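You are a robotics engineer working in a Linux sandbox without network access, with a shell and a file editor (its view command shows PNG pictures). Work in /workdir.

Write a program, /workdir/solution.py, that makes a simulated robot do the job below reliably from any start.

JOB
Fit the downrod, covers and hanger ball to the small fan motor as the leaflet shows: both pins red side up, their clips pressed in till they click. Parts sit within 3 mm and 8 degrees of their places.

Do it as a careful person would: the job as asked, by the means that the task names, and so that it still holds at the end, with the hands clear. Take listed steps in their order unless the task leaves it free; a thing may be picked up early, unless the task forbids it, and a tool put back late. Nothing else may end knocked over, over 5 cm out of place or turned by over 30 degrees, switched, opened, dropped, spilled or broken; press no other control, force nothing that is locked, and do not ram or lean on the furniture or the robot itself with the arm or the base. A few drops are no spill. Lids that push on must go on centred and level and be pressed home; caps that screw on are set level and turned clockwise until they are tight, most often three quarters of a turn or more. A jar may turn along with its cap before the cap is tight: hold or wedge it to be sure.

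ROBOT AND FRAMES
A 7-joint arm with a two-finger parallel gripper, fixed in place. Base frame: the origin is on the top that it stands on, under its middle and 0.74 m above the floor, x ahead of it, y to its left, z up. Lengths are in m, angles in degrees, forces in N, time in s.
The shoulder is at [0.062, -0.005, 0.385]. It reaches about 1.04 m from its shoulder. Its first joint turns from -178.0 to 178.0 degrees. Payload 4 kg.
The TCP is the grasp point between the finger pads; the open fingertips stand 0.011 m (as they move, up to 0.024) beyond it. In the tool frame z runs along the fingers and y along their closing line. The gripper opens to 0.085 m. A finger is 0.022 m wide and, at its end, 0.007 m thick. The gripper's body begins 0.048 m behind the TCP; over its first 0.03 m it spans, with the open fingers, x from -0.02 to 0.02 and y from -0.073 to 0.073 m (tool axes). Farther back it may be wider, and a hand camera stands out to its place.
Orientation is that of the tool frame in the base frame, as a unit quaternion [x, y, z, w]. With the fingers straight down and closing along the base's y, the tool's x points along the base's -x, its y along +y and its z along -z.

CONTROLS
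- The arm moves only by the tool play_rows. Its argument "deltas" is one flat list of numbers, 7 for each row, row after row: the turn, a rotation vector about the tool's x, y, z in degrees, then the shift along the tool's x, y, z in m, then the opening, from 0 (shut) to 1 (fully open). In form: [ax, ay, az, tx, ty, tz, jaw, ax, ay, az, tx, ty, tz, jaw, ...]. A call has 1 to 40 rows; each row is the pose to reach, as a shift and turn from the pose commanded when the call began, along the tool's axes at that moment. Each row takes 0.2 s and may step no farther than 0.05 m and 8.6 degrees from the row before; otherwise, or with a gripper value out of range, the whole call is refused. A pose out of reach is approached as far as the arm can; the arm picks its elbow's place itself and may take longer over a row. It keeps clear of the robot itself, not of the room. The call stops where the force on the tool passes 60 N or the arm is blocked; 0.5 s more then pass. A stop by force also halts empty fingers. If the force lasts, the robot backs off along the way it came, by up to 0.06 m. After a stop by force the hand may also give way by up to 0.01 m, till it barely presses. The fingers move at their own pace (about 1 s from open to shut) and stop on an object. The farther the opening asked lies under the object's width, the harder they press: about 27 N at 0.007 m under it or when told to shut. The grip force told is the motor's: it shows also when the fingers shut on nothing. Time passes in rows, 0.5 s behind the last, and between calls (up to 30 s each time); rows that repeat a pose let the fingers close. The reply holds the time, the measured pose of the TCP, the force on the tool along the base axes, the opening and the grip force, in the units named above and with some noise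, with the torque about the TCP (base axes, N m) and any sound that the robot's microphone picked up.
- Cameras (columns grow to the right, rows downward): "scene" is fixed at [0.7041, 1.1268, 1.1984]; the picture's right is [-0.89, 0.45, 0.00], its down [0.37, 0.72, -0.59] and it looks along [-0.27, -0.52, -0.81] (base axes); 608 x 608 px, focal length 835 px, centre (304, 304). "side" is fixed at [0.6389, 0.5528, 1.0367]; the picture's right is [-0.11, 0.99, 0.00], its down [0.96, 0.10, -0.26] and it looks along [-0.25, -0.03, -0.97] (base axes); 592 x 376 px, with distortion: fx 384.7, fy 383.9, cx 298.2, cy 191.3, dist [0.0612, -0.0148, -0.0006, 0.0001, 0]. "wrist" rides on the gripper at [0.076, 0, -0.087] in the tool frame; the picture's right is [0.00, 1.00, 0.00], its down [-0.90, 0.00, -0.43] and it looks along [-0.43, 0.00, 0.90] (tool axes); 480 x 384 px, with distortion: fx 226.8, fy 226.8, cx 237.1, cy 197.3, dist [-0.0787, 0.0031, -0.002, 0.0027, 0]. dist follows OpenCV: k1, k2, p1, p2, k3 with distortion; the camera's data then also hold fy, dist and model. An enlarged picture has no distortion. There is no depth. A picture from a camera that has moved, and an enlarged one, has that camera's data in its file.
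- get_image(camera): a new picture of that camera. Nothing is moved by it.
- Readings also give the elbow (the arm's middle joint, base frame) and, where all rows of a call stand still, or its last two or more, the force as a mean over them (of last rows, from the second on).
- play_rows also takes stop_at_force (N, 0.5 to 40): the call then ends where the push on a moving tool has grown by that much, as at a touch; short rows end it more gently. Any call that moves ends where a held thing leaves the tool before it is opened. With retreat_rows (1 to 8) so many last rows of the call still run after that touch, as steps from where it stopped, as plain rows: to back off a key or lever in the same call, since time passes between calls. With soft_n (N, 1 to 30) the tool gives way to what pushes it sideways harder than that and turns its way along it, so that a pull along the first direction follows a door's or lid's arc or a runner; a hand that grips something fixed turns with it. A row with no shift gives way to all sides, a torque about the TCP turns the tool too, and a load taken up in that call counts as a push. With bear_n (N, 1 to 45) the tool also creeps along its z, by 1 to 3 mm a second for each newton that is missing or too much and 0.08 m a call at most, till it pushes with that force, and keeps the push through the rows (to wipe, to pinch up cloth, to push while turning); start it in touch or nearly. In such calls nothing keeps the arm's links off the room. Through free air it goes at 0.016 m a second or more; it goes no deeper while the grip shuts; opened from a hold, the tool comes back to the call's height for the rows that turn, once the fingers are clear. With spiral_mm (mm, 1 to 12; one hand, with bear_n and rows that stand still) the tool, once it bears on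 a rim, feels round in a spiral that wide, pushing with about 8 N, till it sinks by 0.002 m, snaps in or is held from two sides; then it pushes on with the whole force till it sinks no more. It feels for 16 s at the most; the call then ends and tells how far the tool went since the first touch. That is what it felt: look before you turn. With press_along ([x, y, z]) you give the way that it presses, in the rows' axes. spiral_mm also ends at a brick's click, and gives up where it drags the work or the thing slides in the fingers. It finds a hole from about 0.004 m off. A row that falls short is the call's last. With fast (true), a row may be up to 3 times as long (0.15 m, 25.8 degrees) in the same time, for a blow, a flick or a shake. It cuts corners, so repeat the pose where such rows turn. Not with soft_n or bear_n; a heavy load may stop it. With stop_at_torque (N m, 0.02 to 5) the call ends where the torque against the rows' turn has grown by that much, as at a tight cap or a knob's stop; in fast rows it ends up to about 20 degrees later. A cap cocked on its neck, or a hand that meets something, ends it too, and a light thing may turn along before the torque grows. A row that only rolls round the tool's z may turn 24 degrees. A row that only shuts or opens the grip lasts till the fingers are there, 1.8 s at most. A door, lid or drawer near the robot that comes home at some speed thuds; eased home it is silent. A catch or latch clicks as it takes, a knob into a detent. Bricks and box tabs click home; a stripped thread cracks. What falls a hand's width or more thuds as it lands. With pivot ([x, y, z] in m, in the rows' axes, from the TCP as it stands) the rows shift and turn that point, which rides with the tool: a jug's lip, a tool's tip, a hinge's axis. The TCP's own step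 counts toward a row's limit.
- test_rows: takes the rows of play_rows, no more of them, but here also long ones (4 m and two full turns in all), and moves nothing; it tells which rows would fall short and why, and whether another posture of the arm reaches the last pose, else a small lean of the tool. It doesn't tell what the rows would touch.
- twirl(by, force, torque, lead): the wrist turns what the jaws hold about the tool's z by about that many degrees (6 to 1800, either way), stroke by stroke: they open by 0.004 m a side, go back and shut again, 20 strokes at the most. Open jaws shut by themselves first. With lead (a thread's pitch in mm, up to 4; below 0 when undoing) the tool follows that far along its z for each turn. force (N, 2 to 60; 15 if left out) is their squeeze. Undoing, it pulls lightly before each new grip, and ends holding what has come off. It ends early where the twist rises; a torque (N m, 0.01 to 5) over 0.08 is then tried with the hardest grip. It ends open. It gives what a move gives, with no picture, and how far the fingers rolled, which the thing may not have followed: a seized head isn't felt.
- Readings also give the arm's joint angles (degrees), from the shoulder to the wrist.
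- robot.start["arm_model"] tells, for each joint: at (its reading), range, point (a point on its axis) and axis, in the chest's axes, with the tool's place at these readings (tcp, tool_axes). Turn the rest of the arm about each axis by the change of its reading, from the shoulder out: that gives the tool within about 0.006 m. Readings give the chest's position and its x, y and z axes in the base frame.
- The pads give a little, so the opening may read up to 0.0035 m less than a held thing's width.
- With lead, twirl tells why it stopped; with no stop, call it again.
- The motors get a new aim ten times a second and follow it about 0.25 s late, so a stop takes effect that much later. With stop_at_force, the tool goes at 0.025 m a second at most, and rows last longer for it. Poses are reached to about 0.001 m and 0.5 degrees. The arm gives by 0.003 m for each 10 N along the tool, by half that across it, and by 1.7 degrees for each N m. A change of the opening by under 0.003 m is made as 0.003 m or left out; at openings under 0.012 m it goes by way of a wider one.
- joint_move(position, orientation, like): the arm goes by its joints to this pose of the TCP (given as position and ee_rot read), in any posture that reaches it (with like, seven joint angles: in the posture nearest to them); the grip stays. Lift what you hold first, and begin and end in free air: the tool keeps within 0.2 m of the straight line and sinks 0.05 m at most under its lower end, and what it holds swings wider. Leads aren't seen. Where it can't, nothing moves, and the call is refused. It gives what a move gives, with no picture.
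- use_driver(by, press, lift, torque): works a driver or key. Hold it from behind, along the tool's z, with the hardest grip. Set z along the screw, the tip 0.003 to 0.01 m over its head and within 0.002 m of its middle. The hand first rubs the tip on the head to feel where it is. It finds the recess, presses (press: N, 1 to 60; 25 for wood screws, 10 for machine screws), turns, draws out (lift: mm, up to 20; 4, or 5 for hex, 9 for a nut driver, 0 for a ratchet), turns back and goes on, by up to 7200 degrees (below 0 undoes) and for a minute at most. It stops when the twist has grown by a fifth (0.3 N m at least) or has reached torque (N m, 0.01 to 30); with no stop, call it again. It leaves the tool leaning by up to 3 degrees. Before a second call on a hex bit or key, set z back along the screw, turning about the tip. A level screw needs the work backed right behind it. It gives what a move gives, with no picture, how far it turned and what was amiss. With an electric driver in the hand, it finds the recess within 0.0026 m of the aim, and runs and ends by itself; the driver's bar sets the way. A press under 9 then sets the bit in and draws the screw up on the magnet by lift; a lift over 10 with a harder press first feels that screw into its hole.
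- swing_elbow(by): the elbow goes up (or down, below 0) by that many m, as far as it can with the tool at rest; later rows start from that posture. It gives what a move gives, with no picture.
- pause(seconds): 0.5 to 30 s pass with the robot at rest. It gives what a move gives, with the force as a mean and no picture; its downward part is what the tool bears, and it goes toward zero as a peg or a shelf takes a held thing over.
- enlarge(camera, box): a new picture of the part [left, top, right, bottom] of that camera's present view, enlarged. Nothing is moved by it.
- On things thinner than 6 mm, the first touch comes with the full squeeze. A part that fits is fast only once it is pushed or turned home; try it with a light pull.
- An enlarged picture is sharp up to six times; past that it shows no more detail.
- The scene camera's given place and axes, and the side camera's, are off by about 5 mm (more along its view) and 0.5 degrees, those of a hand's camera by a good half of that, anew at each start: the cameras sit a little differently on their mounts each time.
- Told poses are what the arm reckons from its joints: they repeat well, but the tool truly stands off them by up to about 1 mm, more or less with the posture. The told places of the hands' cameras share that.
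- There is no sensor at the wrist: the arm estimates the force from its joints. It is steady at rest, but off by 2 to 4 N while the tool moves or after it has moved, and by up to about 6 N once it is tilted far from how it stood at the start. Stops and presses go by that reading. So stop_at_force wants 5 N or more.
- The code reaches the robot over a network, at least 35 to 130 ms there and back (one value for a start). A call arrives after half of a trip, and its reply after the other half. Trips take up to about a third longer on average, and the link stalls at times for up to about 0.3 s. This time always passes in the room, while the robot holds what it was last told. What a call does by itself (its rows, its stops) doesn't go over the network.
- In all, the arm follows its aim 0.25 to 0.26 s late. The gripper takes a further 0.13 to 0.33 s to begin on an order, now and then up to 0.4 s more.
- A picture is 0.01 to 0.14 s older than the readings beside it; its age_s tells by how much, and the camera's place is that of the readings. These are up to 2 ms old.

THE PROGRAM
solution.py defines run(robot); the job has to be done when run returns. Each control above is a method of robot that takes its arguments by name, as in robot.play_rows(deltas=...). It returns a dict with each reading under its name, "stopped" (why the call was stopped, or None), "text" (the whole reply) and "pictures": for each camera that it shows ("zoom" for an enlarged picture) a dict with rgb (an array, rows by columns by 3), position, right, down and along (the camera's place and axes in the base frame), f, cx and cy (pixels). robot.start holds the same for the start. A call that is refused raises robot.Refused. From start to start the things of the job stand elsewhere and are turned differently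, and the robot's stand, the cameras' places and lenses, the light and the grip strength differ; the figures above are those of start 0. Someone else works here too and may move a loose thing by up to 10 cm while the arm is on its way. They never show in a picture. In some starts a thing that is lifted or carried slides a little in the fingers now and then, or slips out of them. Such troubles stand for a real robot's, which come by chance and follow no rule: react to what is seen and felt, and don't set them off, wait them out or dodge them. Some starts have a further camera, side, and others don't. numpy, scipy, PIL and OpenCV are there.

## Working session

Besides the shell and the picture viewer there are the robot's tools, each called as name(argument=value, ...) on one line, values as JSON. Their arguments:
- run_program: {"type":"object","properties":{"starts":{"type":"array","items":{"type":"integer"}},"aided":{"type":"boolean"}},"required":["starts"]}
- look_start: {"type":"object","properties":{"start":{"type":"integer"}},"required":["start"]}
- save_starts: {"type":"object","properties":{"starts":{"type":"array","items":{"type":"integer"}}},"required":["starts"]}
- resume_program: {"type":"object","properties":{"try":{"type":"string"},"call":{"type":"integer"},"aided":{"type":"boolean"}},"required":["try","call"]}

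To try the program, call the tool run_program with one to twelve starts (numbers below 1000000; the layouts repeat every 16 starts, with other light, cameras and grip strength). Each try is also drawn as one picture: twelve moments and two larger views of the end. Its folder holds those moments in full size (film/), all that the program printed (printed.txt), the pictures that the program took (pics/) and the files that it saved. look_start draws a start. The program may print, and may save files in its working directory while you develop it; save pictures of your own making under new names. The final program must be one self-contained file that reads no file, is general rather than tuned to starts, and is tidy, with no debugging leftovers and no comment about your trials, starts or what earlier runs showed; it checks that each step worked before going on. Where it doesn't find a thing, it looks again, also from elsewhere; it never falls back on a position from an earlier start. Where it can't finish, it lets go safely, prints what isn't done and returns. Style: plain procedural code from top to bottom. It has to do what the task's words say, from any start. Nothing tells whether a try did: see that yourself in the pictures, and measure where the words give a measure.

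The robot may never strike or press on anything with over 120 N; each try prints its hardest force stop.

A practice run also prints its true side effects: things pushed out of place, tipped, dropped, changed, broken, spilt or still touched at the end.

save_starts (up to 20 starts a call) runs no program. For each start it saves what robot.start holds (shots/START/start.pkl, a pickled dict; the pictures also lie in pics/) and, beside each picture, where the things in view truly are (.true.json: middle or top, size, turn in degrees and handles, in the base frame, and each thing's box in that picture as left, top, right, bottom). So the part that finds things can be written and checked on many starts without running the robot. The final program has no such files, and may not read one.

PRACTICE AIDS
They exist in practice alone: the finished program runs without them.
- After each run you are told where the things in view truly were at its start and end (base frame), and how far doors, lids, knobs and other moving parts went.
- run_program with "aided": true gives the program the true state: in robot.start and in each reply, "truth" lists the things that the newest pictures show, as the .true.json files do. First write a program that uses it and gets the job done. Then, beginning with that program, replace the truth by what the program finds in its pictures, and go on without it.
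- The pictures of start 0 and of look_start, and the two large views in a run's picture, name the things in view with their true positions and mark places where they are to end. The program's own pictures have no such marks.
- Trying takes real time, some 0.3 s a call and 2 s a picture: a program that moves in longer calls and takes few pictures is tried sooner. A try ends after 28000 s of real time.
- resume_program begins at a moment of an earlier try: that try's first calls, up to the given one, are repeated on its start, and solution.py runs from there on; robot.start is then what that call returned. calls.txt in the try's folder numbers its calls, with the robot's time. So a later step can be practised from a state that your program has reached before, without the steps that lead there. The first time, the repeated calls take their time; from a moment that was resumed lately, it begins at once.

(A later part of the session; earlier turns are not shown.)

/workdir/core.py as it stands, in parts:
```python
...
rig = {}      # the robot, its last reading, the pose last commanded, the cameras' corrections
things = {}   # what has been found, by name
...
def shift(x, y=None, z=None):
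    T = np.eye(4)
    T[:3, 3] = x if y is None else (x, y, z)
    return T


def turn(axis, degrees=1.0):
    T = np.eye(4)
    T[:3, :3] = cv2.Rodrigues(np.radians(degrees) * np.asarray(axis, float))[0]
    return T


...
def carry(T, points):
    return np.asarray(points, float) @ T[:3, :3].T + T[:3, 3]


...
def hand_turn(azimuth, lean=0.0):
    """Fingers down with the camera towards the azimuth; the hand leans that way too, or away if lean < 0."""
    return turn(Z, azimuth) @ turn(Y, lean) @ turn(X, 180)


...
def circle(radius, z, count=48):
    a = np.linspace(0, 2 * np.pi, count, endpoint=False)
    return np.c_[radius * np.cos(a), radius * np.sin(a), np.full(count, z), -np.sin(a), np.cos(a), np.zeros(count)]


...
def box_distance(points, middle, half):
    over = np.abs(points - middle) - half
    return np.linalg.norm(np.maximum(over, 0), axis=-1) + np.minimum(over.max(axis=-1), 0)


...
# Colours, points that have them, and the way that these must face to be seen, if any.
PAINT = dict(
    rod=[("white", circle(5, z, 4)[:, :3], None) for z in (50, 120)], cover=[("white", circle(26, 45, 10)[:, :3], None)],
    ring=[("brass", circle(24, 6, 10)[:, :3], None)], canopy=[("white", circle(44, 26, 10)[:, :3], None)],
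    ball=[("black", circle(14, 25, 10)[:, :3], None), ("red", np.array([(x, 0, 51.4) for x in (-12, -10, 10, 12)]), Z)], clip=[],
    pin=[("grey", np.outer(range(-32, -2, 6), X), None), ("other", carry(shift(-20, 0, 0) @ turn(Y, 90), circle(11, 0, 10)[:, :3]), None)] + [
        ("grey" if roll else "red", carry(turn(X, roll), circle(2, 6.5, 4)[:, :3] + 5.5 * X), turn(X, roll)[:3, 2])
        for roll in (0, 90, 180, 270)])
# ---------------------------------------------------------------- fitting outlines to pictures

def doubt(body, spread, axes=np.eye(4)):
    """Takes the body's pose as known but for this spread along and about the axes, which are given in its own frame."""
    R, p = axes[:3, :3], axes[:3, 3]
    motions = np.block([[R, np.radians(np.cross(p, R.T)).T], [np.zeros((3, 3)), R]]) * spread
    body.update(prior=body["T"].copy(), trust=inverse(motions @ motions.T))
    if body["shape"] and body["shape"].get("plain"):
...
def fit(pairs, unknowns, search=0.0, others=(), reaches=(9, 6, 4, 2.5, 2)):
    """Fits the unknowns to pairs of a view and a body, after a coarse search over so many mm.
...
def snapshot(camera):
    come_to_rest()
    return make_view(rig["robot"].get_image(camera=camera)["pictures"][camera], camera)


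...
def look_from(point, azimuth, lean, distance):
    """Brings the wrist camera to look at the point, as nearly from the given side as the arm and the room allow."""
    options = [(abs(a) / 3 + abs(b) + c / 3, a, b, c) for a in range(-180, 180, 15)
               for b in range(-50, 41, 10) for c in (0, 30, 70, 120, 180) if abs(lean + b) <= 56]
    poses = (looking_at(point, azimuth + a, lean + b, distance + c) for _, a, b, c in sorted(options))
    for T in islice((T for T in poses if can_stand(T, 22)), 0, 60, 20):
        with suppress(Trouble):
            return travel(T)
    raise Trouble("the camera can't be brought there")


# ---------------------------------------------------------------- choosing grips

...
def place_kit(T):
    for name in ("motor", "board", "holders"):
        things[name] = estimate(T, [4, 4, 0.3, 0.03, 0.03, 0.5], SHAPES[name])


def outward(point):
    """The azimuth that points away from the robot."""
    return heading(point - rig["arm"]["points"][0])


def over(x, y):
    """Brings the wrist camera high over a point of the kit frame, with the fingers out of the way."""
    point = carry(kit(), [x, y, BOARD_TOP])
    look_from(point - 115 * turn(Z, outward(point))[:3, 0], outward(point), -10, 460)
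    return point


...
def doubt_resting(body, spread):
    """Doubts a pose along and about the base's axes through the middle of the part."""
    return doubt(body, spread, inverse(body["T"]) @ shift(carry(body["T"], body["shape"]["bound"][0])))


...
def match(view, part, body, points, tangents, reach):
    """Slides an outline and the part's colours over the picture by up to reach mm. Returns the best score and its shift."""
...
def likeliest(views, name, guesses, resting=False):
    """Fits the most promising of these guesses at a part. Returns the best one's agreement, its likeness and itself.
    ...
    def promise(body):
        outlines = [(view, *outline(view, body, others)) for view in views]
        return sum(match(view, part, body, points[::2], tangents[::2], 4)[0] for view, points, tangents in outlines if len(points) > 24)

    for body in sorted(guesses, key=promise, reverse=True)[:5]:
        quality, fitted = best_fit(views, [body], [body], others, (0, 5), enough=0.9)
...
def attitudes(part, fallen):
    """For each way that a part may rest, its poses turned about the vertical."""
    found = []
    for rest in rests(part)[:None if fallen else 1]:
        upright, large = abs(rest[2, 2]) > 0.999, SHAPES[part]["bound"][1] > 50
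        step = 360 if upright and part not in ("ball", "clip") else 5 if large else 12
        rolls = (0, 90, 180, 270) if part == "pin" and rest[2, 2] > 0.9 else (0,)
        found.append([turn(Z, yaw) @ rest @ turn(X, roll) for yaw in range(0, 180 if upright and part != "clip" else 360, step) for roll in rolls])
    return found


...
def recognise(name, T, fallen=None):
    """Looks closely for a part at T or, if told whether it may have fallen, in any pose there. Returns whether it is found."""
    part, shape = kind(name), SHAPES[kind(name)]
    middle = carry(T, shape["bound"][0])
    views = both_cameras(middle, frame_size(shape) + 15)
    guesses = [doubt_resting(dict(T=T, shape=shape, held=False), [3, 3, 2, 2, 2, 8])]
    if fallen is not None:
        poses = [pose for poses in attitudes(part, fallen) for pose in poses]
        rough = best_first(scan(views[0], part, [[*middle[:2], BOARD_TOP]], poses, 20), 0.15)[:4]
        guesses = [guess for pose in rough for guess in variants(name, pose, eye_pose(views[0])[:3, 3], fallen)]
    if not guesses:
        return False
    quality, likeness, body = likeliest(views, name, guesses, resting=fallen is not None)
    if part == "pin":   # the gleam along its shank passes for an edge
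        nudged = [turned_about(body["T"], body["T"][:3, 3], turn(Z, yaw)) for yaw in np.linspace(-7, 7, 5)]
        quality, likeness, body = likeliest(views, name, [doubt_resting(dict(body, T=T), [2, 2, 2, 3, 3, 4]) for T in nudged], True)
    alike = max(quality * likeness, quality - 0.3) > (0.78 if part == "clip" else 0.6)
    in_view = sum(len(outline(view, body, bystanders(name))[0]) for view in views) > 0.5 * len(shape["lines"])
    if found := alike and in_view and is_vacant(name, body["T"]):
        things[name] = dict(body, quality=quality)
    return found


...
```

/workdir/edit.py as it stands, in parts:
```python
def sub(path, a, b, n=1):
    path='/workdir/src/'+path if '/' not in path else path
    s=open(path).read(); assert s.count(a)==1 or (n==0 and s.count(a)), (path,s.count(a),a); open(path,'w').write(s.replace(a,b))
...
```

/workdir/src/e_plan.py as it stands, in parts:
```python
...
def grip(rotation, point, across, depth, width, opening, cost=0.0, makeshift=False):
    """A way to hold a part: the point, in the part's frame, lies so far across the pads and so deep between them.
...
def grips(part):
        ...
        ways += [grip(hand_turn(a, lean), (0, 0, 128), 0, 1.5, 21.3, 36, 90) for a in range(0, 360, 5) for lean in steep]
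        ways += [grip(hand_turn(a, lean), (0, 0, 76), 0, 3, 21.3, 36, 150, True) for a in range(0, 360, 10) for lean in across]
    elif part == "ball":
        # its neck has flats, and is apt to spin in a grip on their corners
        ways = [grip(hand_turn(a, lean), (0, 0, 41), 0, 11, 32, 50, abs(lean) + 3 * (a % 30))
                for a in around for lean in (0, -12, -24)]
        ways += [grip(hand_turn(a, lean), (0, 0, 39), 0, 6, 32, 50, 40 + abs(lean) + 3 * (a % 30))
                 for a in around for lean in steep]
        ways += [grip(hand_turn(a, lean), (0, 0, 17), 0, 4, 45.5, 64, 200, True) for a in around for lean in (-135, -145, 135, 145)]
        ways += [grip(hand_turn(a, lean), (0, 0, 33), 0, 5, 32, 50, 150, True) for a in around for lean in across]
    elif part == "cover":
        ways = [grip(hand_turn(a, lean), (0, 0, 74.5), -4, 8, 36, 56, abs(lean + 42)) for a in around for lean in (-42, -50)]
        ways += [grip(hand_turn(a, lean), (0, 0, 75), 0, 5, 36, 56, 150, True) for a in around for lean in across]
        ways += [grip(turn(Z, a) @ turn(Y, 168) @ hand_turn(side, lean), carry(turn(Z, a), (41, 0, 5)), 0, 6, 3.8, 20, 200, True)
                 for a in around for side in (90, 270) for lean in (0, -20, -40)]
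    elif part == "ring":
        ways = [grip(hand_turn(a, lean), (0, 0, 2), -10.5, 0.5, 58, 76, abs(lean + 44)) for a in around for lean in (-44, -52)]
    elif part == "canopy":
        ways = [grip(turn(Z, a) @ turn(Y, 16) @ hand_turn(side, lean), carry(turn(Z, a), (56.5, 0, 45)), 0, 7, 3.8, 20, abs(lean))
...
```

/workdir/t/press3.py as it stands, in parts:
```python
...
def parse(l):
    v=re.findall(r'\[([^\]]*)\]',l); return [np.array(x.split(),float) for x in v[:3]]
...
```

```bash
cd /workdir && cp -r src src_039pre; cat src/b_shapes.py src/c_vision.py src/f_kit.py
```

```text
# ---------------------------------------------------------------- shapes

def stroke(corners, pitch=1.0):
    """Points with tangents (rows of six) along a line through the corners."""
    corners, rows = np.asarray(corners, float), []
    for a, b in zip(corners, corners[1:]):
        count = max(1, round(np.linalg.norm(b - a) / pitch))
        rows += [np.r_[a + (b - a) * (k + 0.5) / count, unit(b - a)] for k in range(count)]
    return np.array(rows)


def circle(radius, z, count=48):
    a = np.linspace(0, 2 * np.pi, count, endpoint=False)
    return np.c_[radius * np.cos(a), radius * np.sin(a), np.full(count, z), -np.sin(a), np.cos(a), np.zeros(count)]


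def rectangle(x0, x1, y0, y1, z, pitch=1.0):
    return stroke([(x0, y0, z), (x1, y0, z), (x1, y1, z), (x0, y1, z), (x0, y0, z)], pitch)


def moved(T, rows):
    return np.c_[carry(T, rows[:, :3]), rows[:, 3:] @ T[:3, :3].T]


def both_sides(rows):
    return np.vstack([rows, moved(turn(Z, 180), rows)])


def cross_hole(wall, radius, z):
    """The rims of a hole along x through a tube about z."""
    a = np.linspace(0, 2 * np.pi, 25)
    y = radius * np.cos(a)
    return both_sides(stroke(np.c_[np.sqrt(wall ** 2 - y ** 2), y, z + radius * np.sin(a)], 9))


def box_distance(points, middle, half):
    over = np.abs(points - middle) - half
    return np.linalg.norm(np.maximum(over, 0), axis=-1) + np.minimum(over.max(axis=-1), 0)


def turned_shape(profile, rims, flanks, marks=(), pitch=2.0):
    """A part that is round about z.

    profile: its section as (radius, z) corners, anticlockwise; rims: the corners that show as circles;
    flanks: the sides, by their first corner, that show as silhouettes; marks: further edges."""
    profile = np.asarray(profile, float)
    radius, low, high = profile[:, 0].max(), profile[:, 1].min(), profile[:, 1].max()
    section = np.zeros((int(5 * (high - low)) + 21, int(5 * radius) + 11), np.uint8)
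    cv2.fillPoly(section, [np.round(5 * (profile - [0, low - 2])).astype(np.int32)], 1)
    field = (cv2.distanceTransform(1 - section, cv2.DIST_L2, 5) - cv2.distanceTransform(section, cv2.DIST_L2, 5)) / 5

    def distance(points):
        r, z = np.hypot(points[..., 0], points[..., 1]), points[..., 2]
        r_in, z_in = np.minimum(r, radius + 1.8), np.clip(z, low - 1.8, high + 1.8)
        return field[(5 * (z_in - low + 2) + 0.5).astype(int), (5 * r_in + 0.5).astype(int)] + np.hypot(r - r_in, z - z_in)

    flat = np.c_[profile, np.zeros(len(profile))]
    return dict(lines=np.vstack([circle(*profile[k], int(36 + profile[k, 0])) for k in rims] + list(marks)),
                flanks=np.vstack([stroke(flat[k:k + 2], pitch) for k in flanks]), axis=np.eye(4), plain=not marks,
                distance=distance, solid=lambda points: distance(points) < -0.45,
                skin=np.vstack([circle(r, z, 12)[:, :3] for r, z in np.r_[profile, stroke(flat, 15)[:, :2]]]),
                bound=(np.array([0, 0, (low + high) / 2]), np.hypot(radius, (high - low) / 2)))


def block_shape(blocks, lines=np.zeros((0, 6)), pitch=7.0):
    """A part made of blocks, each (x0, x1, y0, y1, z0, z1), with the edges that show."""
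    spans = np.sort(np.asarray(blocks, float).reshape(-1, 3, 2), axis=2)
    skin = []
    for span in spans:
        grid = np.stack(np.meshgrid(*[np.linspace(a, b, int((b - a) / pitch) + 2) for a, b in span]), -1).reshape(-1, 3)
        skin.append(grid[np.any((grid == span[:, 0]) | (grid == span[:, 1]), axis=1)])
    low, high = spans[:, :, 0].min(axis=0), spans[:, :, 1].max(axis=0)

    def solid(points):
        inside, (x, y, z) = np.zeros(points.shape[:-1], bool), np.moveaxis(points, -1, 0)
        for (x0, x1), (y0, y1), (z0, z1) in spans + [0.45, -0.45]:
            inside |= (x > x0) & (x < x1) & (y > y0) & (y < y1) & (z > z0) & (z < z1)
        return inside

    return dict(lines=lines, solid=solid, skin=np.vstack(skin), bound=((low + high) / 2, np.linalg.norm(high - low) / 2),
                distance=lambda points: np.min([box_distance(points, s.mean(axis=1), np.ptp(s, axis=1) / 2) for s in spans], axis=0))


def edges_from(shape, eye):
    """Points and tangents of a shape's edges and of its silhouette as seen from the eye."""
    rows = [shape["lines"]]
    if "flanks" in shape:
        e = carry(inverse(shape["axis"]), eye)
        r, z, _, dr, dz, _ = shape["flanks"].T
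        cosine = (r + dr / dz * (e[2] - z)) / max(np.hypot(e[0], e[1]), 1e-6)
        r, z, dr, dz, cosine = (v[np.abs(cosine) < 0.97] for v in (r, z, dr, dz, cosine))
        for side in (-1, 1):
            a = np.arctan2(e[1], e[0]) + side * np.arccos(cosine)
            points = np.c_[r * np.cos(a), r * np.sin(a), z]
            normals = np.c_[dz * np.cos(a), dz * np.sin(a), -dr]
            rows.append(moved(shape["axis"], np.c_[points, unit(np.cross(normals, e - points))]))
    rows = np.vstack(rows)
    return rows[:, :3], rows[:, 3:]


def fingertip(width):
    """How far the fingertips stand beyond the TCP at this opening."""
    return float(np.sqrt(57.15 ** 2 - (width / 2 - 5.7) ** 2) - 32.4)


def hand_shape(width):
    width = round(2 * width) / 2
    if ("hand", width) not in rig:
        half, tip = width / 2, fingertip(width)
        blocks = [(-20, 20, -42, 42, -85, -48), (-39, 39, -39, 39, -190, -82), (-60, -37, -15, 15, -120, -79),
                  (62, 98, -14, 14, -116, -80), (39, 62, -8, 8, -128, -100), (39, 77, -46, 46, -180, -135)]
        for s in (-1, 1):
            blocks += [(-11, 11, s * half, s * (half + 6.6), tip - 37.5, tip),
                       (-7, 7, s * (half + 6), s * (half + 13.3), tip - 44, tip - 5.5),
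                       (-13, 13, s * (half + 2), s * (half + 31), tip - 56, tip - 43)]
            for k in (0.2, 0.5, 0.8):
                inner, outer, z = np.array([half + 4, half + 33, tip - 54]) * (1 - k) + k * np.array([7, 57 + 0.4 * half, -66])
                blocks += [(-19.5, 19.5, s * inner, s * (inner + 20), z - 9, z + 5), (-11, 11, s * inner, s * outer, z - 9, z + 5)]
        shape = block_shape(blocks, pitch=9.0)
        tips = [stroke([(-x, half + y, tip - z), (x, half + y, tip - z)], 2) for x, y, z in ((11, 6.6, 0), (7, 13.3, 5.5))]
        rig["hand", width] = dict(shape, skin=np.vstack([shape["skin"], both_sides(np.vstack(tips))[:, :3]]))
    return rig["hand", width]


def fingers_shape(width):
    """The edges of the fingers that the wrist camera sees."""
    half, tip, lines = width / 2 + 0.1, fingertip(width), []
    for s in (-1, 1):
        inner, outer = s * (half + 1.6), s * (half + 6.65)
        lines += [stroke([(x, y, tip - 36.5), (x, y, tip - 4)]) for x, y in ((11, inner), (11, outer), (-11, s * half))]
        lines += [stroke([(x, inner, z), (x, outer, z)], 0.3)[2:-2] for x, z in ((11, tip - 37.45), (10.1, tip - 0.9))]
        lines.append(stroke([(6.8, s * (half + 13.7), tip - 30), (6.8, s * (half + 13.7), tip - 12)]))
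        lines.append(stroke([(6.8, s * (half + 8), tip - 5.65), (6.8, s * (half + 10.5), tip - 5.65)], 0.3))
    return dict(hand_shape(width), lines=np.vstack(lines))


# ---------------------------------------------------------------- fitting outlines to pictures

def doubt(body, spread, axes=np.eye(4)):
    """Takes the body's pose as known but for this spread along and about the axes, which are given in its own frame."""
    R, p = axes[:3, :3], axes[:3, 3]
    motions = np.block([[R, np.radians(np.cross(p, R.T)).T], [np.zeros((3, 3)), R]]) * spread
    body.update(prior=body["T"].copy(), trust=inverse(motions @ motions.T))
    if body["shape"] and body["shape"].get("plain"):
        body["trust"][5, 5] += 100   # nothing shows how it is turned about its axis
    return body


def estimate(T, spread, shape=None, held=False):
    """A pose that fitting may improve. That of a held thing is given in the tool frame."""
    return doubt(dict(T=T.copy(), shape=shape, held=held), spread)


def rely_on(body, slack):
    """Takes the last fit as what is known of the pose from now on, with some slack."""
    body.update(prior=body["T"].copy(), trust=inverse(body["scatter"] + np.diag(np.square(slack))))


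def camera_pose(picture):
    T = shift(1000 * np.asarray(picture["position"]))
    axes = np.column_stack([picture["right"], picture["down"], picture["along"]])
    T[:3, :3] = Rotation.from_matrix(axes).as_matrix()
    return T


def make_view(picture, camera):
    """An undistorted picture with all that is needed to project into it."""
    f, cx, cy = picture["f"], picture["cx"] - 0.5, picture["cy"] - 0.5
    rgb = np.ascontiguousarray(picture["rgb"], np.uint8)
    if picture.get("dist") is not None:
        lens = np.array([[f, 0, cx], [0, picture.get("fy", f), cy], [0, 0, 1]])
        rgb = cv2.undistort(rgb, lens, np.asarray(picture["dist"], float), None,
                            np.array([[f, 0, cx], [0, f, cy], [0, 0, 1]]))
    soft = cv2.GaussianBlur(np.sqrt(rgb.astype(np.float32) + 8), (0, 0), 0.8)
    gx, gy = (cv2.Scharr(soft, -1, i, 1 - i) / 32 for i in (1, 0))
    told, drift = camera_pose(picture), rig["drift"].copy()
    drift[:3, 3] *= 1.5 / max(np.linalg.norm(drift[:3, 3]), 1.5)   # the arm's reckoning is never farther off
    return dict(camera=camera, rgb=rgb, gx=gx, gy=gy, f=f, centre=np.array([cx, cy]), told=told,
                grain=max(0.03, 2.5 * float(np.percentile(np.linalg.norm(gx, axis=2), 40))),
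                lens=rig["lens"][camera], drift=estimate(drift, [0.7] * 3 + [0.1] * 3), links=links(rig["joints"], 14),
                tool=told @ inverse(rig["mount"]) if camera == "wrist" else rig["tool"].copy(), width=rig["width"])


def true_tool(view):
    """Where the tool stood; the drift is what the arm's own reckoning is off by."""
    return view["tool"] @ view["drift"]["T"]


def eye_pose(view):
    return (true_tool(view) @ rig["mount"] if view["camera"] == "wrist" else view["told"]) @ view["lens"]["T"]


def project(view, points):
    local = carry(inverse(eye_pose(view)), points)
    return view["f"] * local[..., :2] / np.maximum(local[..., 2:], 1.0) + view["centre"]


def on_plane(view, pixels, height):
    """Where the rays through these pixels meet a level plane."""
    eye = eye_pose(view)
    flat = (np.asarray(pixels, float) - view["centre"]) / view["f"]
    rays = flat @ eye[:3, :2].T + eye[:3, 2]
    return eye[:3, 3] + rays * (height - eye[2, 3]) / np.minimum(rays[..., 2:], -1e-3)


def in_picture(view, pixels, border=2):
    rows, columns = view["rgb"].shape[:2]
    return np.all((pixels >= border) & (pixels <= np.array([columns, rows]) - 1 - border), axis=-1)


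def sample(image, pixels):
    """Bilinear samples at a two-dimensional array of pixels."""
    return cv2.remap(image, pixels.astype(np.float32), None, cv2.INTER_LINEAR)


def placed(body, view):
    return true_tool(view) @ body["T"] if body["held"] else body["T"]


def hidden(points, eye, shape, T):
    """Which points a shape standing at T hides from the eye."""
    back = inverse(T)
    points = carry(back, points)
    sight = carry(back, eye) - points
    rays = unit(sight)
    middle, radius = shape["bound"]
    nearest = np.sum((middle - points) * rays, axis=1)
    half = np.sqrt(np.maximum(radius ** 2 + nearest ** 2 - np.sum((middle - points) ** 2, axis=1), 0))
    first, last = np.maximum(nearest - half, 0.5), np.minimum(nearest + half, np.linalg.norm(sight, axis=1) - 25)
    meets = np.flatnonzero((half > 0) & (last > first))
    steps = first[meets, None] + (last - first)[meets, None] * np.linspace(0, 1, 70) ** 1.3
    covered = np.zeros(len(points), bool)
    covered[meets] = shape["solid"](points[meets, None] + steps[..., None] * rays[meets, None]).any(axis=1)
    return covered


def in_sight(view, points, bodies):
    """The indices of the points that lie in the picture and that neither the robot nor these bodies hide."""
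    eye = eye_pose(view)[:3, 3]
    seen = np.flatnonzero(in_picture(view, project(view, points)))
    if view["camera"] == "scene":
        off_ray = np.cross(unit(points[seen] - eye)[:, None], view["links"] - eye)
        nearer = np.linalg.norm(view["links"] - eye, axis=1) < np.linalg.norm(points[seen] - eye, axis=1)[:, None]
        seen = seen[~np.any(nearer & (np.linalg.norm(off_ray, axis=2) < 50), axis=1)]
        seen = seen[~hidden(points[seen], eye, STAND, np.eye(4))]
    hand = hand_shape(view["width"] if view["width"] > 3 else -2)   # nothing is made out through a mere slit
    for shape, pose in [(b["shape"], placed(b, view)) for b in bodies] + [(hand, true_tool(view))]:
        seen = seen[~hidden(points[seen], eye, shape, pose)]
    return seen


def outline(view, body, others=()):
    """Points and tangents, in the body's frame, of the edges that the view should show."""
    T = placed(body, view)
    points, tangents = edges_from(body["shape"], carry(inverse(T), eye_pose(view)[:3, 3]))
    seen = in_sight(view, carry(T, points), [body] + [other for other in others if other is not body])
    return points[seen], tangents[seen]


def pixels_and_normals(view, body, points, tangents):
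    T = placed(body, view)
    pixels = project(view, carry(T, points))
    along = unit(project(view, carry(T, points + 0.1 * tangents)) - pixels)
    return pixels, along[:, ::-1] * [1, -1]


def pixels_per_mm(view, body):
    return view["f"] / np.linalg.norm(carry(placed(body, view), body["shape"]["bound"][0]) - eye_pose(view)[:3, 3])


def sides(view, body):
    """How many pixels beside the outline its edges lie: a wire has two."""
    half = WIRE / 2 * pixels_per_mm(view, body)
    return (-half, half) if "wire" in body["shape"] else (0.0,)


def edge_strength(view, pixels, normals, offsets):
    """Contrast across the outline, at these offsets along each normal, in units of the picture's grain."""
    total = 0
    for aside in (-1.2, 0, 1.2):
        spots = (pixels + aside * normals[:, ::-1] * [-1, 1])[:, None] + offsets[:, None] * normals[:, None]
        total = total + sample(view["gx"], spots) * normals[:, :1, None] + sample(view["gy"], spots) * normals[:, 1:, None]
    return np.linalg.norm(total, axis=2) / (3 * view["grain"])


def nearest_edges(view, body, pixels, normals, reach):
    """For each outline point the offset of the likeliest edge within reach, and how clear it is (0 to 1)."""
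    offsets, halves = np.arange(-np.ceil(reach) - 1, np.ceil(reach) + 2), sides(view, body)
    strength = np.prod([edge_strength(view, pixels, normals, offsets + h) for h in halves], axis=0) ** (1 / len(halves))
    before, here, after = strength[:, :-2], strength[:, 1:-1], strength[:, 2:]
    clear = np.where((here >= before) & (here > after), here ** 2 / (here ** 2 + 2.5), 0)
    best = np.argmax(clear * here ** 0.3 * np.exp(-(offsets[1:-1] / reach) ** 2), axis=1)
    a, b, c, clear = (v[np.arange(len(best)), best] for v in (before, here, after, clear))
    return offsets[1:-1][best] + np.clip((c - a) / np.maximum(4 * b - 2 * a - 2 * c, 1e-6), -0.5, 0.5), clear


def support(view, body, others=(), reach=1.6):
    """The share of the body's outline in sight that lies on edges of the picture, and the share that is in sight."""
    points, tangents = outline(view, body, others)
    if len(points) < 12:
        return 0.0, 0.0
    offsets, clear = nearest_edges(view, body, *pixels_and_normals(view, body, points, tangents), reach)
    return float(np.mean(clear * (np.abs(offsets) <= reach))), min(1.0, len(points) / len(body["shape"]["lines"]))


def edge_maps(view):
    """For twelve directions, how clearly an edge crosses each near every pixel."""
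    if "maps" not in view:
        xx, xy, yy = (np.sum(view[a] * view[b], axis=2) for a, b in (("gx", "gx"), ("gx", "gy"), ("gy", "gy")))
        energy = xx + yy
        sharp = energy / (energy + 0.6 * cv2.dilate(energy, np.ones((3, 3))) + 5 * view["grain"] ** 2) / (energy + 1e-9)
        view["maps"] = []
        for a in np.arange(12) * np.pi / 12:
            c, s = float(np.cos(a)), float(np.sin(a))
            along = c * c * xx + 2 * c * s * xy + s * s * yy
            response = 1.6 * sharp * along * (along / (energy + 1e-9)) ** 4
            view["maps"].append(cv2.GaussianBlur(cv2.dilate(response, np.ones((2, 2))), (0, 0), 1.0))
    return view["maps"]


def colour_maps(view):
    """How well every pixel matches each of the parts' colours."""
    if "colours" not in view:
        r, g, b = np.moveaxis(cv2.GaussianBlur(view["rgb"].astype(np.float32) + 4, (0, 0), 0.8), -1, 0)

        def between(value, none, full):
            return np.clip((value - none) / (full - none), 0, 1)

        grey = between(g / b, 1.48, 1.34) * between(r / g, 0.8, 0.9) * between(r / g, 1.25, 1.15)
        black = between(g, 150, 105) * between(g - r, 12, 6) * between(r - b, 40, 25)
        view["colours"] = dict(grey=grey, other=1 - grey, white=grey * between(g, 60, 110), black=black,
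                               red=between(r / g, 1.25, 1.7) * between((g - b) / np.maximum(r - b, 1), 0.46, 0.34),
                               brass=between(g / b, 1.6, 2.1) * between(r / g, 0.95, 1.05))
    return view["colours"]


def patches(part, T, eye):
    """The colours and points by which a part standing at T is known from the eye."""
    sight = unit(carry(inverse(T), eye))
    return [(colour, carry(T, points)) for colour, points, facing in PAINT[part] if facing is None or sight @ facing > 0.3]


def slide(maps, pixels, reach):
    """The mean of each map at its pixel, for every shift of the pixels by up to reach."""
    side = 2 * reach + 1
    total = np.zeros((side, side), np.float32)
    for image, (u, v) in zip(maps, (np.floor(pixels + 1).astype(int) - reach).tolist()):
        window = image[max(v, 0):max(v + side, 0), max(u, 0):max(u + side, 0)]
        if window.size:
            total[max(-v, 0):max(-v, 0) + window.shape[0], max(-u, 0):max(-u, 0) + window.shape[1]] += window
    return total / max(len(pixels), 1)


def shift_scores(view, body, pixels, normals, reach):
    """How well an outline lies on the edges when shifted by each step up to reach pixels."""
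    maps = [edge_maps(view)[k] for k in np.round(np.arctan2(normals[:, 1], normals[:, 0]) / np.pi * 12).astype(int) % 12]
    return np.mean([slide(maps, pixels + half * normals, reach) for half in sides(view, body)], axis=0)


def best_shift(view, body, pixels, normals, reach):
    reach = int(np.ceil(reach))
    score = shift_scores(view, body, pixels, normals, reach)
    steps = np.arange(-reach, reach + 1) / reach
    row, column = np.unravel_index(np.argmax(score * (1 - 0.1 * (steps ** 2 + steps[:, None] ** 2))), score.shape)
    return np.array([column - reach, row - reach], float)


def solve(matches, unknowns, tolerance):
    """Moves the unknown poses so that the matched outline points fall on their edges."""
    where = {id(u): slice(6 * i, 6 * i + 6) for i, u in enumerate(unknowns)}
    for _ in range(3):
        errors = [inverse(u["prior"]) @ u["T"] for u in unknowns]
        H = block_diag(*[u["trust"] for u in unknowns])
        g = H @ np.concatenate([np.r_[E[:3, 3], turn_vector(E)] for E in errors])
        for view, body, points, normals, targets, clear in matches:
            T = inverse(eye_pose(view)) @ placed(body, view)
            local = carry(T, points)
            flat = local[:, :2] / local[:, 2:]
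            miss = np.sum((view["f"] * flat + view["centre"] - targets) * normals, axis=1)
            pull = view["f"] / local[:, 2:] * np.c_[normals, -np.sum(flat * normals, axis=1)]
            J = np.zeros((len(points), len(g)))
            to_tool = inverse(true_tool(view)) @ eye_pose(view)
            drifts = int(body["held"]) - int(view["camera"] == "wrist")
            for u, way, at in ((body, pull @ T[:3, :3], points), (view["lens"], -pull, local),
                               (view["drift"], drifts * pull @ to_tool[:3, :3].T, carry(to_tool, local))):
                if id(u) in where:
                    J[:, where[id(u)]] = np.c_[way, np.radians(np.cross(at, way))]
            noise = 0.3 ** 2 + (0.1 * pixels_per_mm(view, body)) ** 2
            weight = clear / (1 + (miss / tolerance) ** 2) ** 2 * 16 / (len(points) + 40) / noise
            H += J.T @ (J * weight[:, None])
            g += J.T @ (miss * weight)
        scatter = inverse(H)
        step = -scatter @ g
        for u in unknowns:
            part = where[id(u)]
            u.update(T=u["T"] @ shift(step[part][:3]) @ turn(step[part][3:]), scatter=scatter[part, part])


def fit(pairs, unknowns, search=0.0, others=(), reaches=(9, 6, 4, 2.5, 2)):
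    """Fits the unknowns to pairs of a view and a body, after a coarse search over so many mm.

    Returns each pair's support and share in sight."""
    for step, reach in enumerate(([None] if search else []) + list(reaches)):
        if step % 2 == 0 or search and step == 1:
            outlines = [(view, body, *outline(view, body, others)) for view, body in pairs]
        matches = []
        for view, body, points, tangents in outlines:
            if len(points) >= 12:
                pixels, normals = pixels_and_normals(view, body, points, tangents)
                if reach is None:
                    jump, clear = best_shift(view, body, pixels, normals, search * pixels_per_mm(view, body)), 0.5
                else:
                    offsets, clear = nearest_edges(view, body, pixels, normals, reach)
                    jump = offsets[:, None] * normals
                matches.append((view, body, points, normals, pixels + jump, clear))
        solve(matches, unknowns, 0.7 * (reach or 1e3))
    return np.array([support(view, body, others) for view, body in pairs])


# ---------------------------------------------------------------- finding the kit

def kit_from_colour(views):
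    """The pose at which the green board, with the motor standing on it, best matches the views."""
    pitch, axis = 6.0, np.arange(-1250.0, 1251.0, 6.0)
    x, y = np.meshgrid(axis, axis)
    layers = []
    for height in (BOARD_TOP, 45.0):
        green = np.zeros(x.shape, np.float32)
        for view in views:
            pixels = project(view, np.dstack([x, y, np.full(x.shape, height)]))
            r, g, b = np.moveaxis(sample(view["rgb"], pixels).astype(np.float32) + 3, -1, 0)
            green += np.where((g > 1.12 * r) & (g > 1.18 * b), 1.0, -0.3) * in_picture(view, pixels) * (r + g + b > 15)
        layers.append(np.clip(green, -0.3, 1))
    u, v = np.meshgrid(*[np.arange(-75, 76) * pitch] * 2)
    motor = cv2.filter2D(layers[1], -1, -2 * (np.hypot(u, v) < 98).astype(np.float32))
    best = (-np.inf, None)
    for yaw in range(0, 360, 3):
        outside = SHAPES["board"]["distance"](carry(turn(Z, -yaw), np.dstack([u, v, np.full(u.shape, BOARD_TOP)])))
        pattern = np.where(outside <= 0, np.hypot(u, v) > 150, -1.5 * (outside < 40)).astype(np.float32)
        _, score, _, (column, row) = cv2.minMaxLoc(cv2.filter2D(layers[0], -1, pattern) + motor)
        if score > best[0]:
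            best = score, shift(axis[column], axis[row], 0) @ turn(Z, yaw)
    return best[1]


def place_kit(T):
    for name in ("motor", "board", "holders"):
        things[name] = estimate(T, [4, 4, 0.3, 0.03, 0.03, 0.5], SHAPES[name])


def outward(point):
    """The azimuth that points away from the robot."""
    return heading(point - rig["arm"]["points"][0])


def over(x, y):
    """Brings the wrist camera high over a point of the kit frame, with the fingers out of the way."""
    point = carry(kit(), [x, y, BOARD_TOP])
    look_from(point - 115 * turn(Z, outward(point))[:3, 0], outward(point), -10, 460)
    return point


def find_kit():
    """Finds the board and the motor on it; where the guess is not borne out, looks from further places."""
    views = [snapshot("scene"), snapshot("wrist")]
    for azimuth in (0, 50, -50, 100, -100):
        place_kit(kit_from_colour(views))
        board = doubt(things["board"], [30, 30, 0.3, 0.03, 0.03, 4])
        try:
            over(0, -30)
            views.append(snapshot("wrist"))
            found = fit([(views[-1], board)], [board, rig["lens"]["wrist"]], 40, [things["motor"]])[0, 0]
            if found > 0.5:
                return place_kit(board["T"])
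        except Trouble:
            pass
        things.clear()
        travel(turn(Z, azimuth) @ shift(480, 0, 420) @ hand_turn(0, -20))
        views.append(snapshot("wrist"))
    raise Trouble("the kit was not found")


def calibrate():
    """Measures how both cameras really sit, on the coupling and on the fingers."""
    motor, board, lens = things["motor"], things["board"], rig["lens"]
    coupling, pairs = carry(kit(), [0, 0, 105]), []
    set_jaws(50)
    for azimuth in (-80, 0, 80):
        T = shift(coupling + [0, 0, 80]) @ hand_turn(outward(coupling) + azimuth)
        glide(T) if pairs else travel(T)
        pairs.append((close_up("wrist", coupling, 90), motor))
    unknowns = [motor, lens["wrist"]] + [view["drift"] for view, _ in pairs]
    fit(pairs, unknowns, 15)
    for opening in (50, 14):
        set_jaws(opening)
        view = close_up("wrist", carry(rig["tool"], [6, 0, 0]), max(45, opening + 25))
        pairs.append((view, estimate(np.eye(4), [1] * 6, fingers_shape(view["width"]), held=True)))
    found = fit(pairs, unknowns, 2)
    if found[:, 0].min() < 0.6:
        raise Trouble("the motor's coupling was not recognised")
    place_kit(motor["T"])
    set_jaws(FULL_OPENING)


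def calibrate_scene_camera():
    """Measures how the scene camera really stands, on the board and the coupling."""
    lens, motor = rig["lens"]["scene"], things["motor"]
    pairs = [(snapshot("scene"), things["board"])]
    fit(pairs, [lens], 30, [motor])
    pairs.append((close_up("scene", carry(kit(), [0, 0, 105]), 90), motor))
    fit(pairs, [lens], 8, [motor])
    rely_on(lens, [0.7, 0.7, 1.5, 0.02, 0.02, 0.1])
```

```bash
cd /workdir && python3 -m pyflakes core.py 2>&1 | head; awk 'length>125{print FILENAME": "FNR": "length}' src/*.py | wc -l; awk 'length>130{print FILENAME": "FNR": "length}' src/*.py; python3 - <<'EOF'
import ast,re
s=open('core.py').read(); t=ast.parse(s)
names=[n.name for n in t.body if isinstance(n,(ast.FunctionDef,ast.ClassDef))]
for n in t.body:
    if isinstance(n,ast.Assign):
        for x in ast.walk(n.targets[0]):
            if isinstance(x,ast.Name): names.append(x.id)
used=[x.id for x in ast.walk(t) if isinstance(x,ast.Name) and isinstance(x.ctx,ast.Load)]
print('unused',[n for n in names if n not in used])
for f in t.body:
    if isinstance(f,ast.FunctionDef):
        st={x.id for x in ast.walk(f) if isinstance(x,ast.Name) and isinstance(x.ctx,ast.Store)}|{a.arg for a in f.args.args}
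        ld={x.id for x in ast.walk(f) if isinstance(x,ast.Name) and isinstance(x.ctx,ast.Load)}
        if st-ld-{'_'}: print(f.name,st-ld)
print(len(s.split('\n')))
EOF
```

```text
python3.13: No module named pyflakes
37
src/b_shapes.py: 81: 133
src/b_shapes.py: 118: 131
src/b_shapes2.py: 86: 142
src/e_plan.py: 112: 132
src/g_find.py: 121: 136
src/g_find.py: 143: 147
src/g_find.py: 219: 132
unused ['run']
calibrate {'board', '_'}
2642
```

```bash
cd /workdir && grep -l Traceback runs/0[23]*/log.txt; cat > e1.py <<'EOF'
from edit import *
sub('b_shapes.py','''    return dict(lines=lines, solid=solid, skin=np.vstack(skin), bound=((low + high) / 2, np.linalg.norm(high - low) / 2),
                distance=lambda points: np.min([box_distance(points, s.mean(axis=1), np.ptp(s, axis=1) / 2) for s in spans], axis=0))
''','''    def distance(points):
        return np.min([box_distance(points, span.mean(axis=1), np.ptp(span, axis=1) / 2) for span in spans], axis=0)

    return dict(lines=lines, solid=solid, distance=distance, skin=np.vstack(skin),
                bound=((low + high) / 2, np.linalg.norm(high - low) / 2))
''')
sub('b_shapes.py','''                blocks += [(-19.5, 19.5, s * inner, s * (inner + 20), z - 9, z + 5), (-11, 11, s * inner, s * outer, z - 9, z + 5)]
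''','''                blocks += [(-19.5, 19.5, s * inner, s * (inner + 20), z - 9, z + 5),
                           (-11, 11, s * inner, s * outer, z - 9, z + 5)]
''')
a=open('src/b_shapes2.py').read(); i=a.index('PAINT = dict(')
open('src/b_shapes2.py','w').write(a[:i]+'''PAINT = dict(
    rod=[("white", circle(5, z, 4)[:, :3], None) for z in (50, 120)],
    cover=[("white", circle(26, 45, 10)[:, :3], None)],
    ring=[("brass", circle(24, 6, 10)[:, :3], None)],
    canopy=[("white", circle(44, 26, 10)[:, :3], None)],
    ball=[("black", circle(14, 25, 10)[:, :3], None), ("red", np.array([(x, 0, 51.4) for x in (-12, -10, 10, 12)]), Z)],
    clip=[],
    pin=[("grey", np.outer(range(-32, -2, 6), X), None),
         ("other", carry(shift(-20, 0, 0) @ turn(Y, 90), circle(11, 0, 10)[:, :3]), None),
         *(("grey" if roll else "red", carry(turn(X, roll), circle(2, 6.5, 4)[:, :3] + 5.5 * X), turn(X, roll)[:3, 2])
           for roll in (0, 90, 180, 270))])


''')
sub('e_plan.py','''        ways += [grip(hand_turn(a, lean), (0, 0, 17), 0, 4, 45.5, 64, 200, True) for a in around for lean in (-135, -145, 135, 145)]
''','''        ways += [grip(hand_turn(a, lean), (0, 0, 17), 0, 4, 45.5, 64, 200, True)
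                 for a in around for lean in (-135, -145, 135, 145)]
''')
sub('g_find.py','''        return sum(match(view, part, body, points[::2], tangents[::2], 4)[0] for view, points, tangents in outlines if len(points) > 24)
''','''        return sum(match(view, part, body, points[::2], tangents[::2], 4)[0]
                   for view, points, tangents in outlines if len(points) > 24)
''')
sub('g_find.py','''        found.append([turn(Z, yaw) @ rest @ turn(X, roll) for yaw in range(0, 180 if upright and part != "clip" else 360, step) for roll in rolls])
''','''        yaws = range(0, 180 if upright and part != "clip" else 360, step)
        found.append([turn(Z, yaw) @ rest @ turn(X, roll) for yaw in yaws for roll in rolls])
''')
sub('g_find.py','''        quality, likeness, body = likeliest(views, name, [doubt_resting(dict(body, T=T), [2, 2, 2, 3, 3, 4]) for T in nudged], True)
''','''        guesses = [doubt_resting(dict(body, T=T), [2, 2, 2, 3, 3, 4]) for T in nudged]
        quality, likeness, body = likeliest(views, name, guesses, resting=True)
''')
sub('f_kit.py','''    motor, board, lens = things["motor"], things["board"], rig["lens"]
''','''    motor, lens = things["motor"], rig["lens"]
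''')
sub('f_kit.py','''        try:
            over(0, -30)
            views.append(snapshot("wrist"))
            found = fit([(views[-1], board)], [board, rig["lens"]["wrist"]], 40, [things["motor"]])[0, 0]
            if found > 0.5:
                return place_kit(board["T"])
        except Trouble:
            pass
''','''        with suppress(Trouble):
            over(0, -30)
            views.append(snapshot("wrist"))
            if fit([(views[-1], board)], [board, rig["lens"]["wrist"]], 40, [things["motor"]])[0, 0] > 0.5:
                return place_kit(board["T"])
''')
sub('f_kit.py','''outward(point), -10, 460)
    return point
''','''outward(point), -10, 460)
''')
EOF
grep -n "over(" src/*.py; tail -c 300 src/b_shapes2.py | cat -A | tail -5; python3 e1.py && ./build.sh t/full.py && python3 -c "
import core; print(len(core.PAINT['pin']))"; grep -n -B3 -- "^# -----" core.py | grep -v "^--" | head -50
```

```text
runs/021_start175/log.txt
src/f_kit.py:37:def over(x, y):
src/f_kit.py:51:            over(0, -30)
src/g_find.py:248:            over(x, y)
src/h_fit.py:872:def recover(name):
src/h_fit.py:918:                recover(name)
src/h_fit.py:937:    over(230, -50)
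$
    pin=[("grey", np.outer(range(-32, -2, 6), X), None), ("other", carry(shift(-20, 0, 0) @ turn(Y, 90), circle(11, 0, 10)[:, :3]), None)] + [$
        ("grey" if roll else "red", carry(turn(X, roll), circle(2, 6.5, 4)[:, :3] + 5.5 * X), turn(X, roll)[:3, 2])$
        for roll in (0, 90, 180, 270)])$
6
44-    """Trying the step again would not help."""
45-
46-
47:# ---------------------------------------------------------------- poses
112-    return turn(Z, azimuth) @ turn(Y, lean) @ turn(X, 180)
113-
114-
115:# ---------------------------------------------------------------- shapes
346-           for roll in (0, 90, 180, 270))])
347-
348-
349:# ---------------------------------------------------------------- fitting outlines to pictures
629-    return np.array([support(view, body, others) for view, body in pairs])
630-
631-
632:# ---------------------------------------------------------------- the arm's postures and clearance
732-    return np.vstack([hand_shape(width)["skin"]] + load)
733-
734-
735:# ---------------------------------------------------------------- moving
986-        travel(goal)
987-
988-
989:# ---------------------------------------------------------------- taking pictures
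1062-    raise Trouble("the camera can't be brought there")
1063-
1064-
1065:# ---------------------------------------------------------------- choosing grips
1344-    return None
1345-
1346-
1347:# ---------------------------------------------------------------- finding the kit
1433-    pairs.append((close_up("scene", carry(kit(), [0, 0, 105]), 90), motor))
1434-    fit(pairs, [lens], 8, [motor])
1435-    rely_on(lens, [0.7, 0.7, 1.5, 0.02, 0.02, 0.1])
1436:# ---------------------------------------------------------------- measuring parts
1567-    return max(rated, key=lambda rating: rating[0] * rating[1])
1568-
1569-
1570:# ---------------------------------------------------------------- finding the parts
1692-    raise Impasse("not found: " + ", ".join(missing))
1693-
1694-
1695:# ---------------------------------------------------------------- places on the motor
1808-    return not thing["held"] and not thing.get("lost") and ("clicked" in thing if kind(name) == "clip" else is_seated(name))
1809-
1810-
1811:# ---------------------------------------------------------------- watching the part at hand
2006-        inspect_pin(name)
2007-
```

```bash
cd /workdir && printf '\n\n' >> src/f_kit.py && ./build.sh t/full.py && rm -rf src_039pre && cp -r src src_039
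```

```text
(no output)
```

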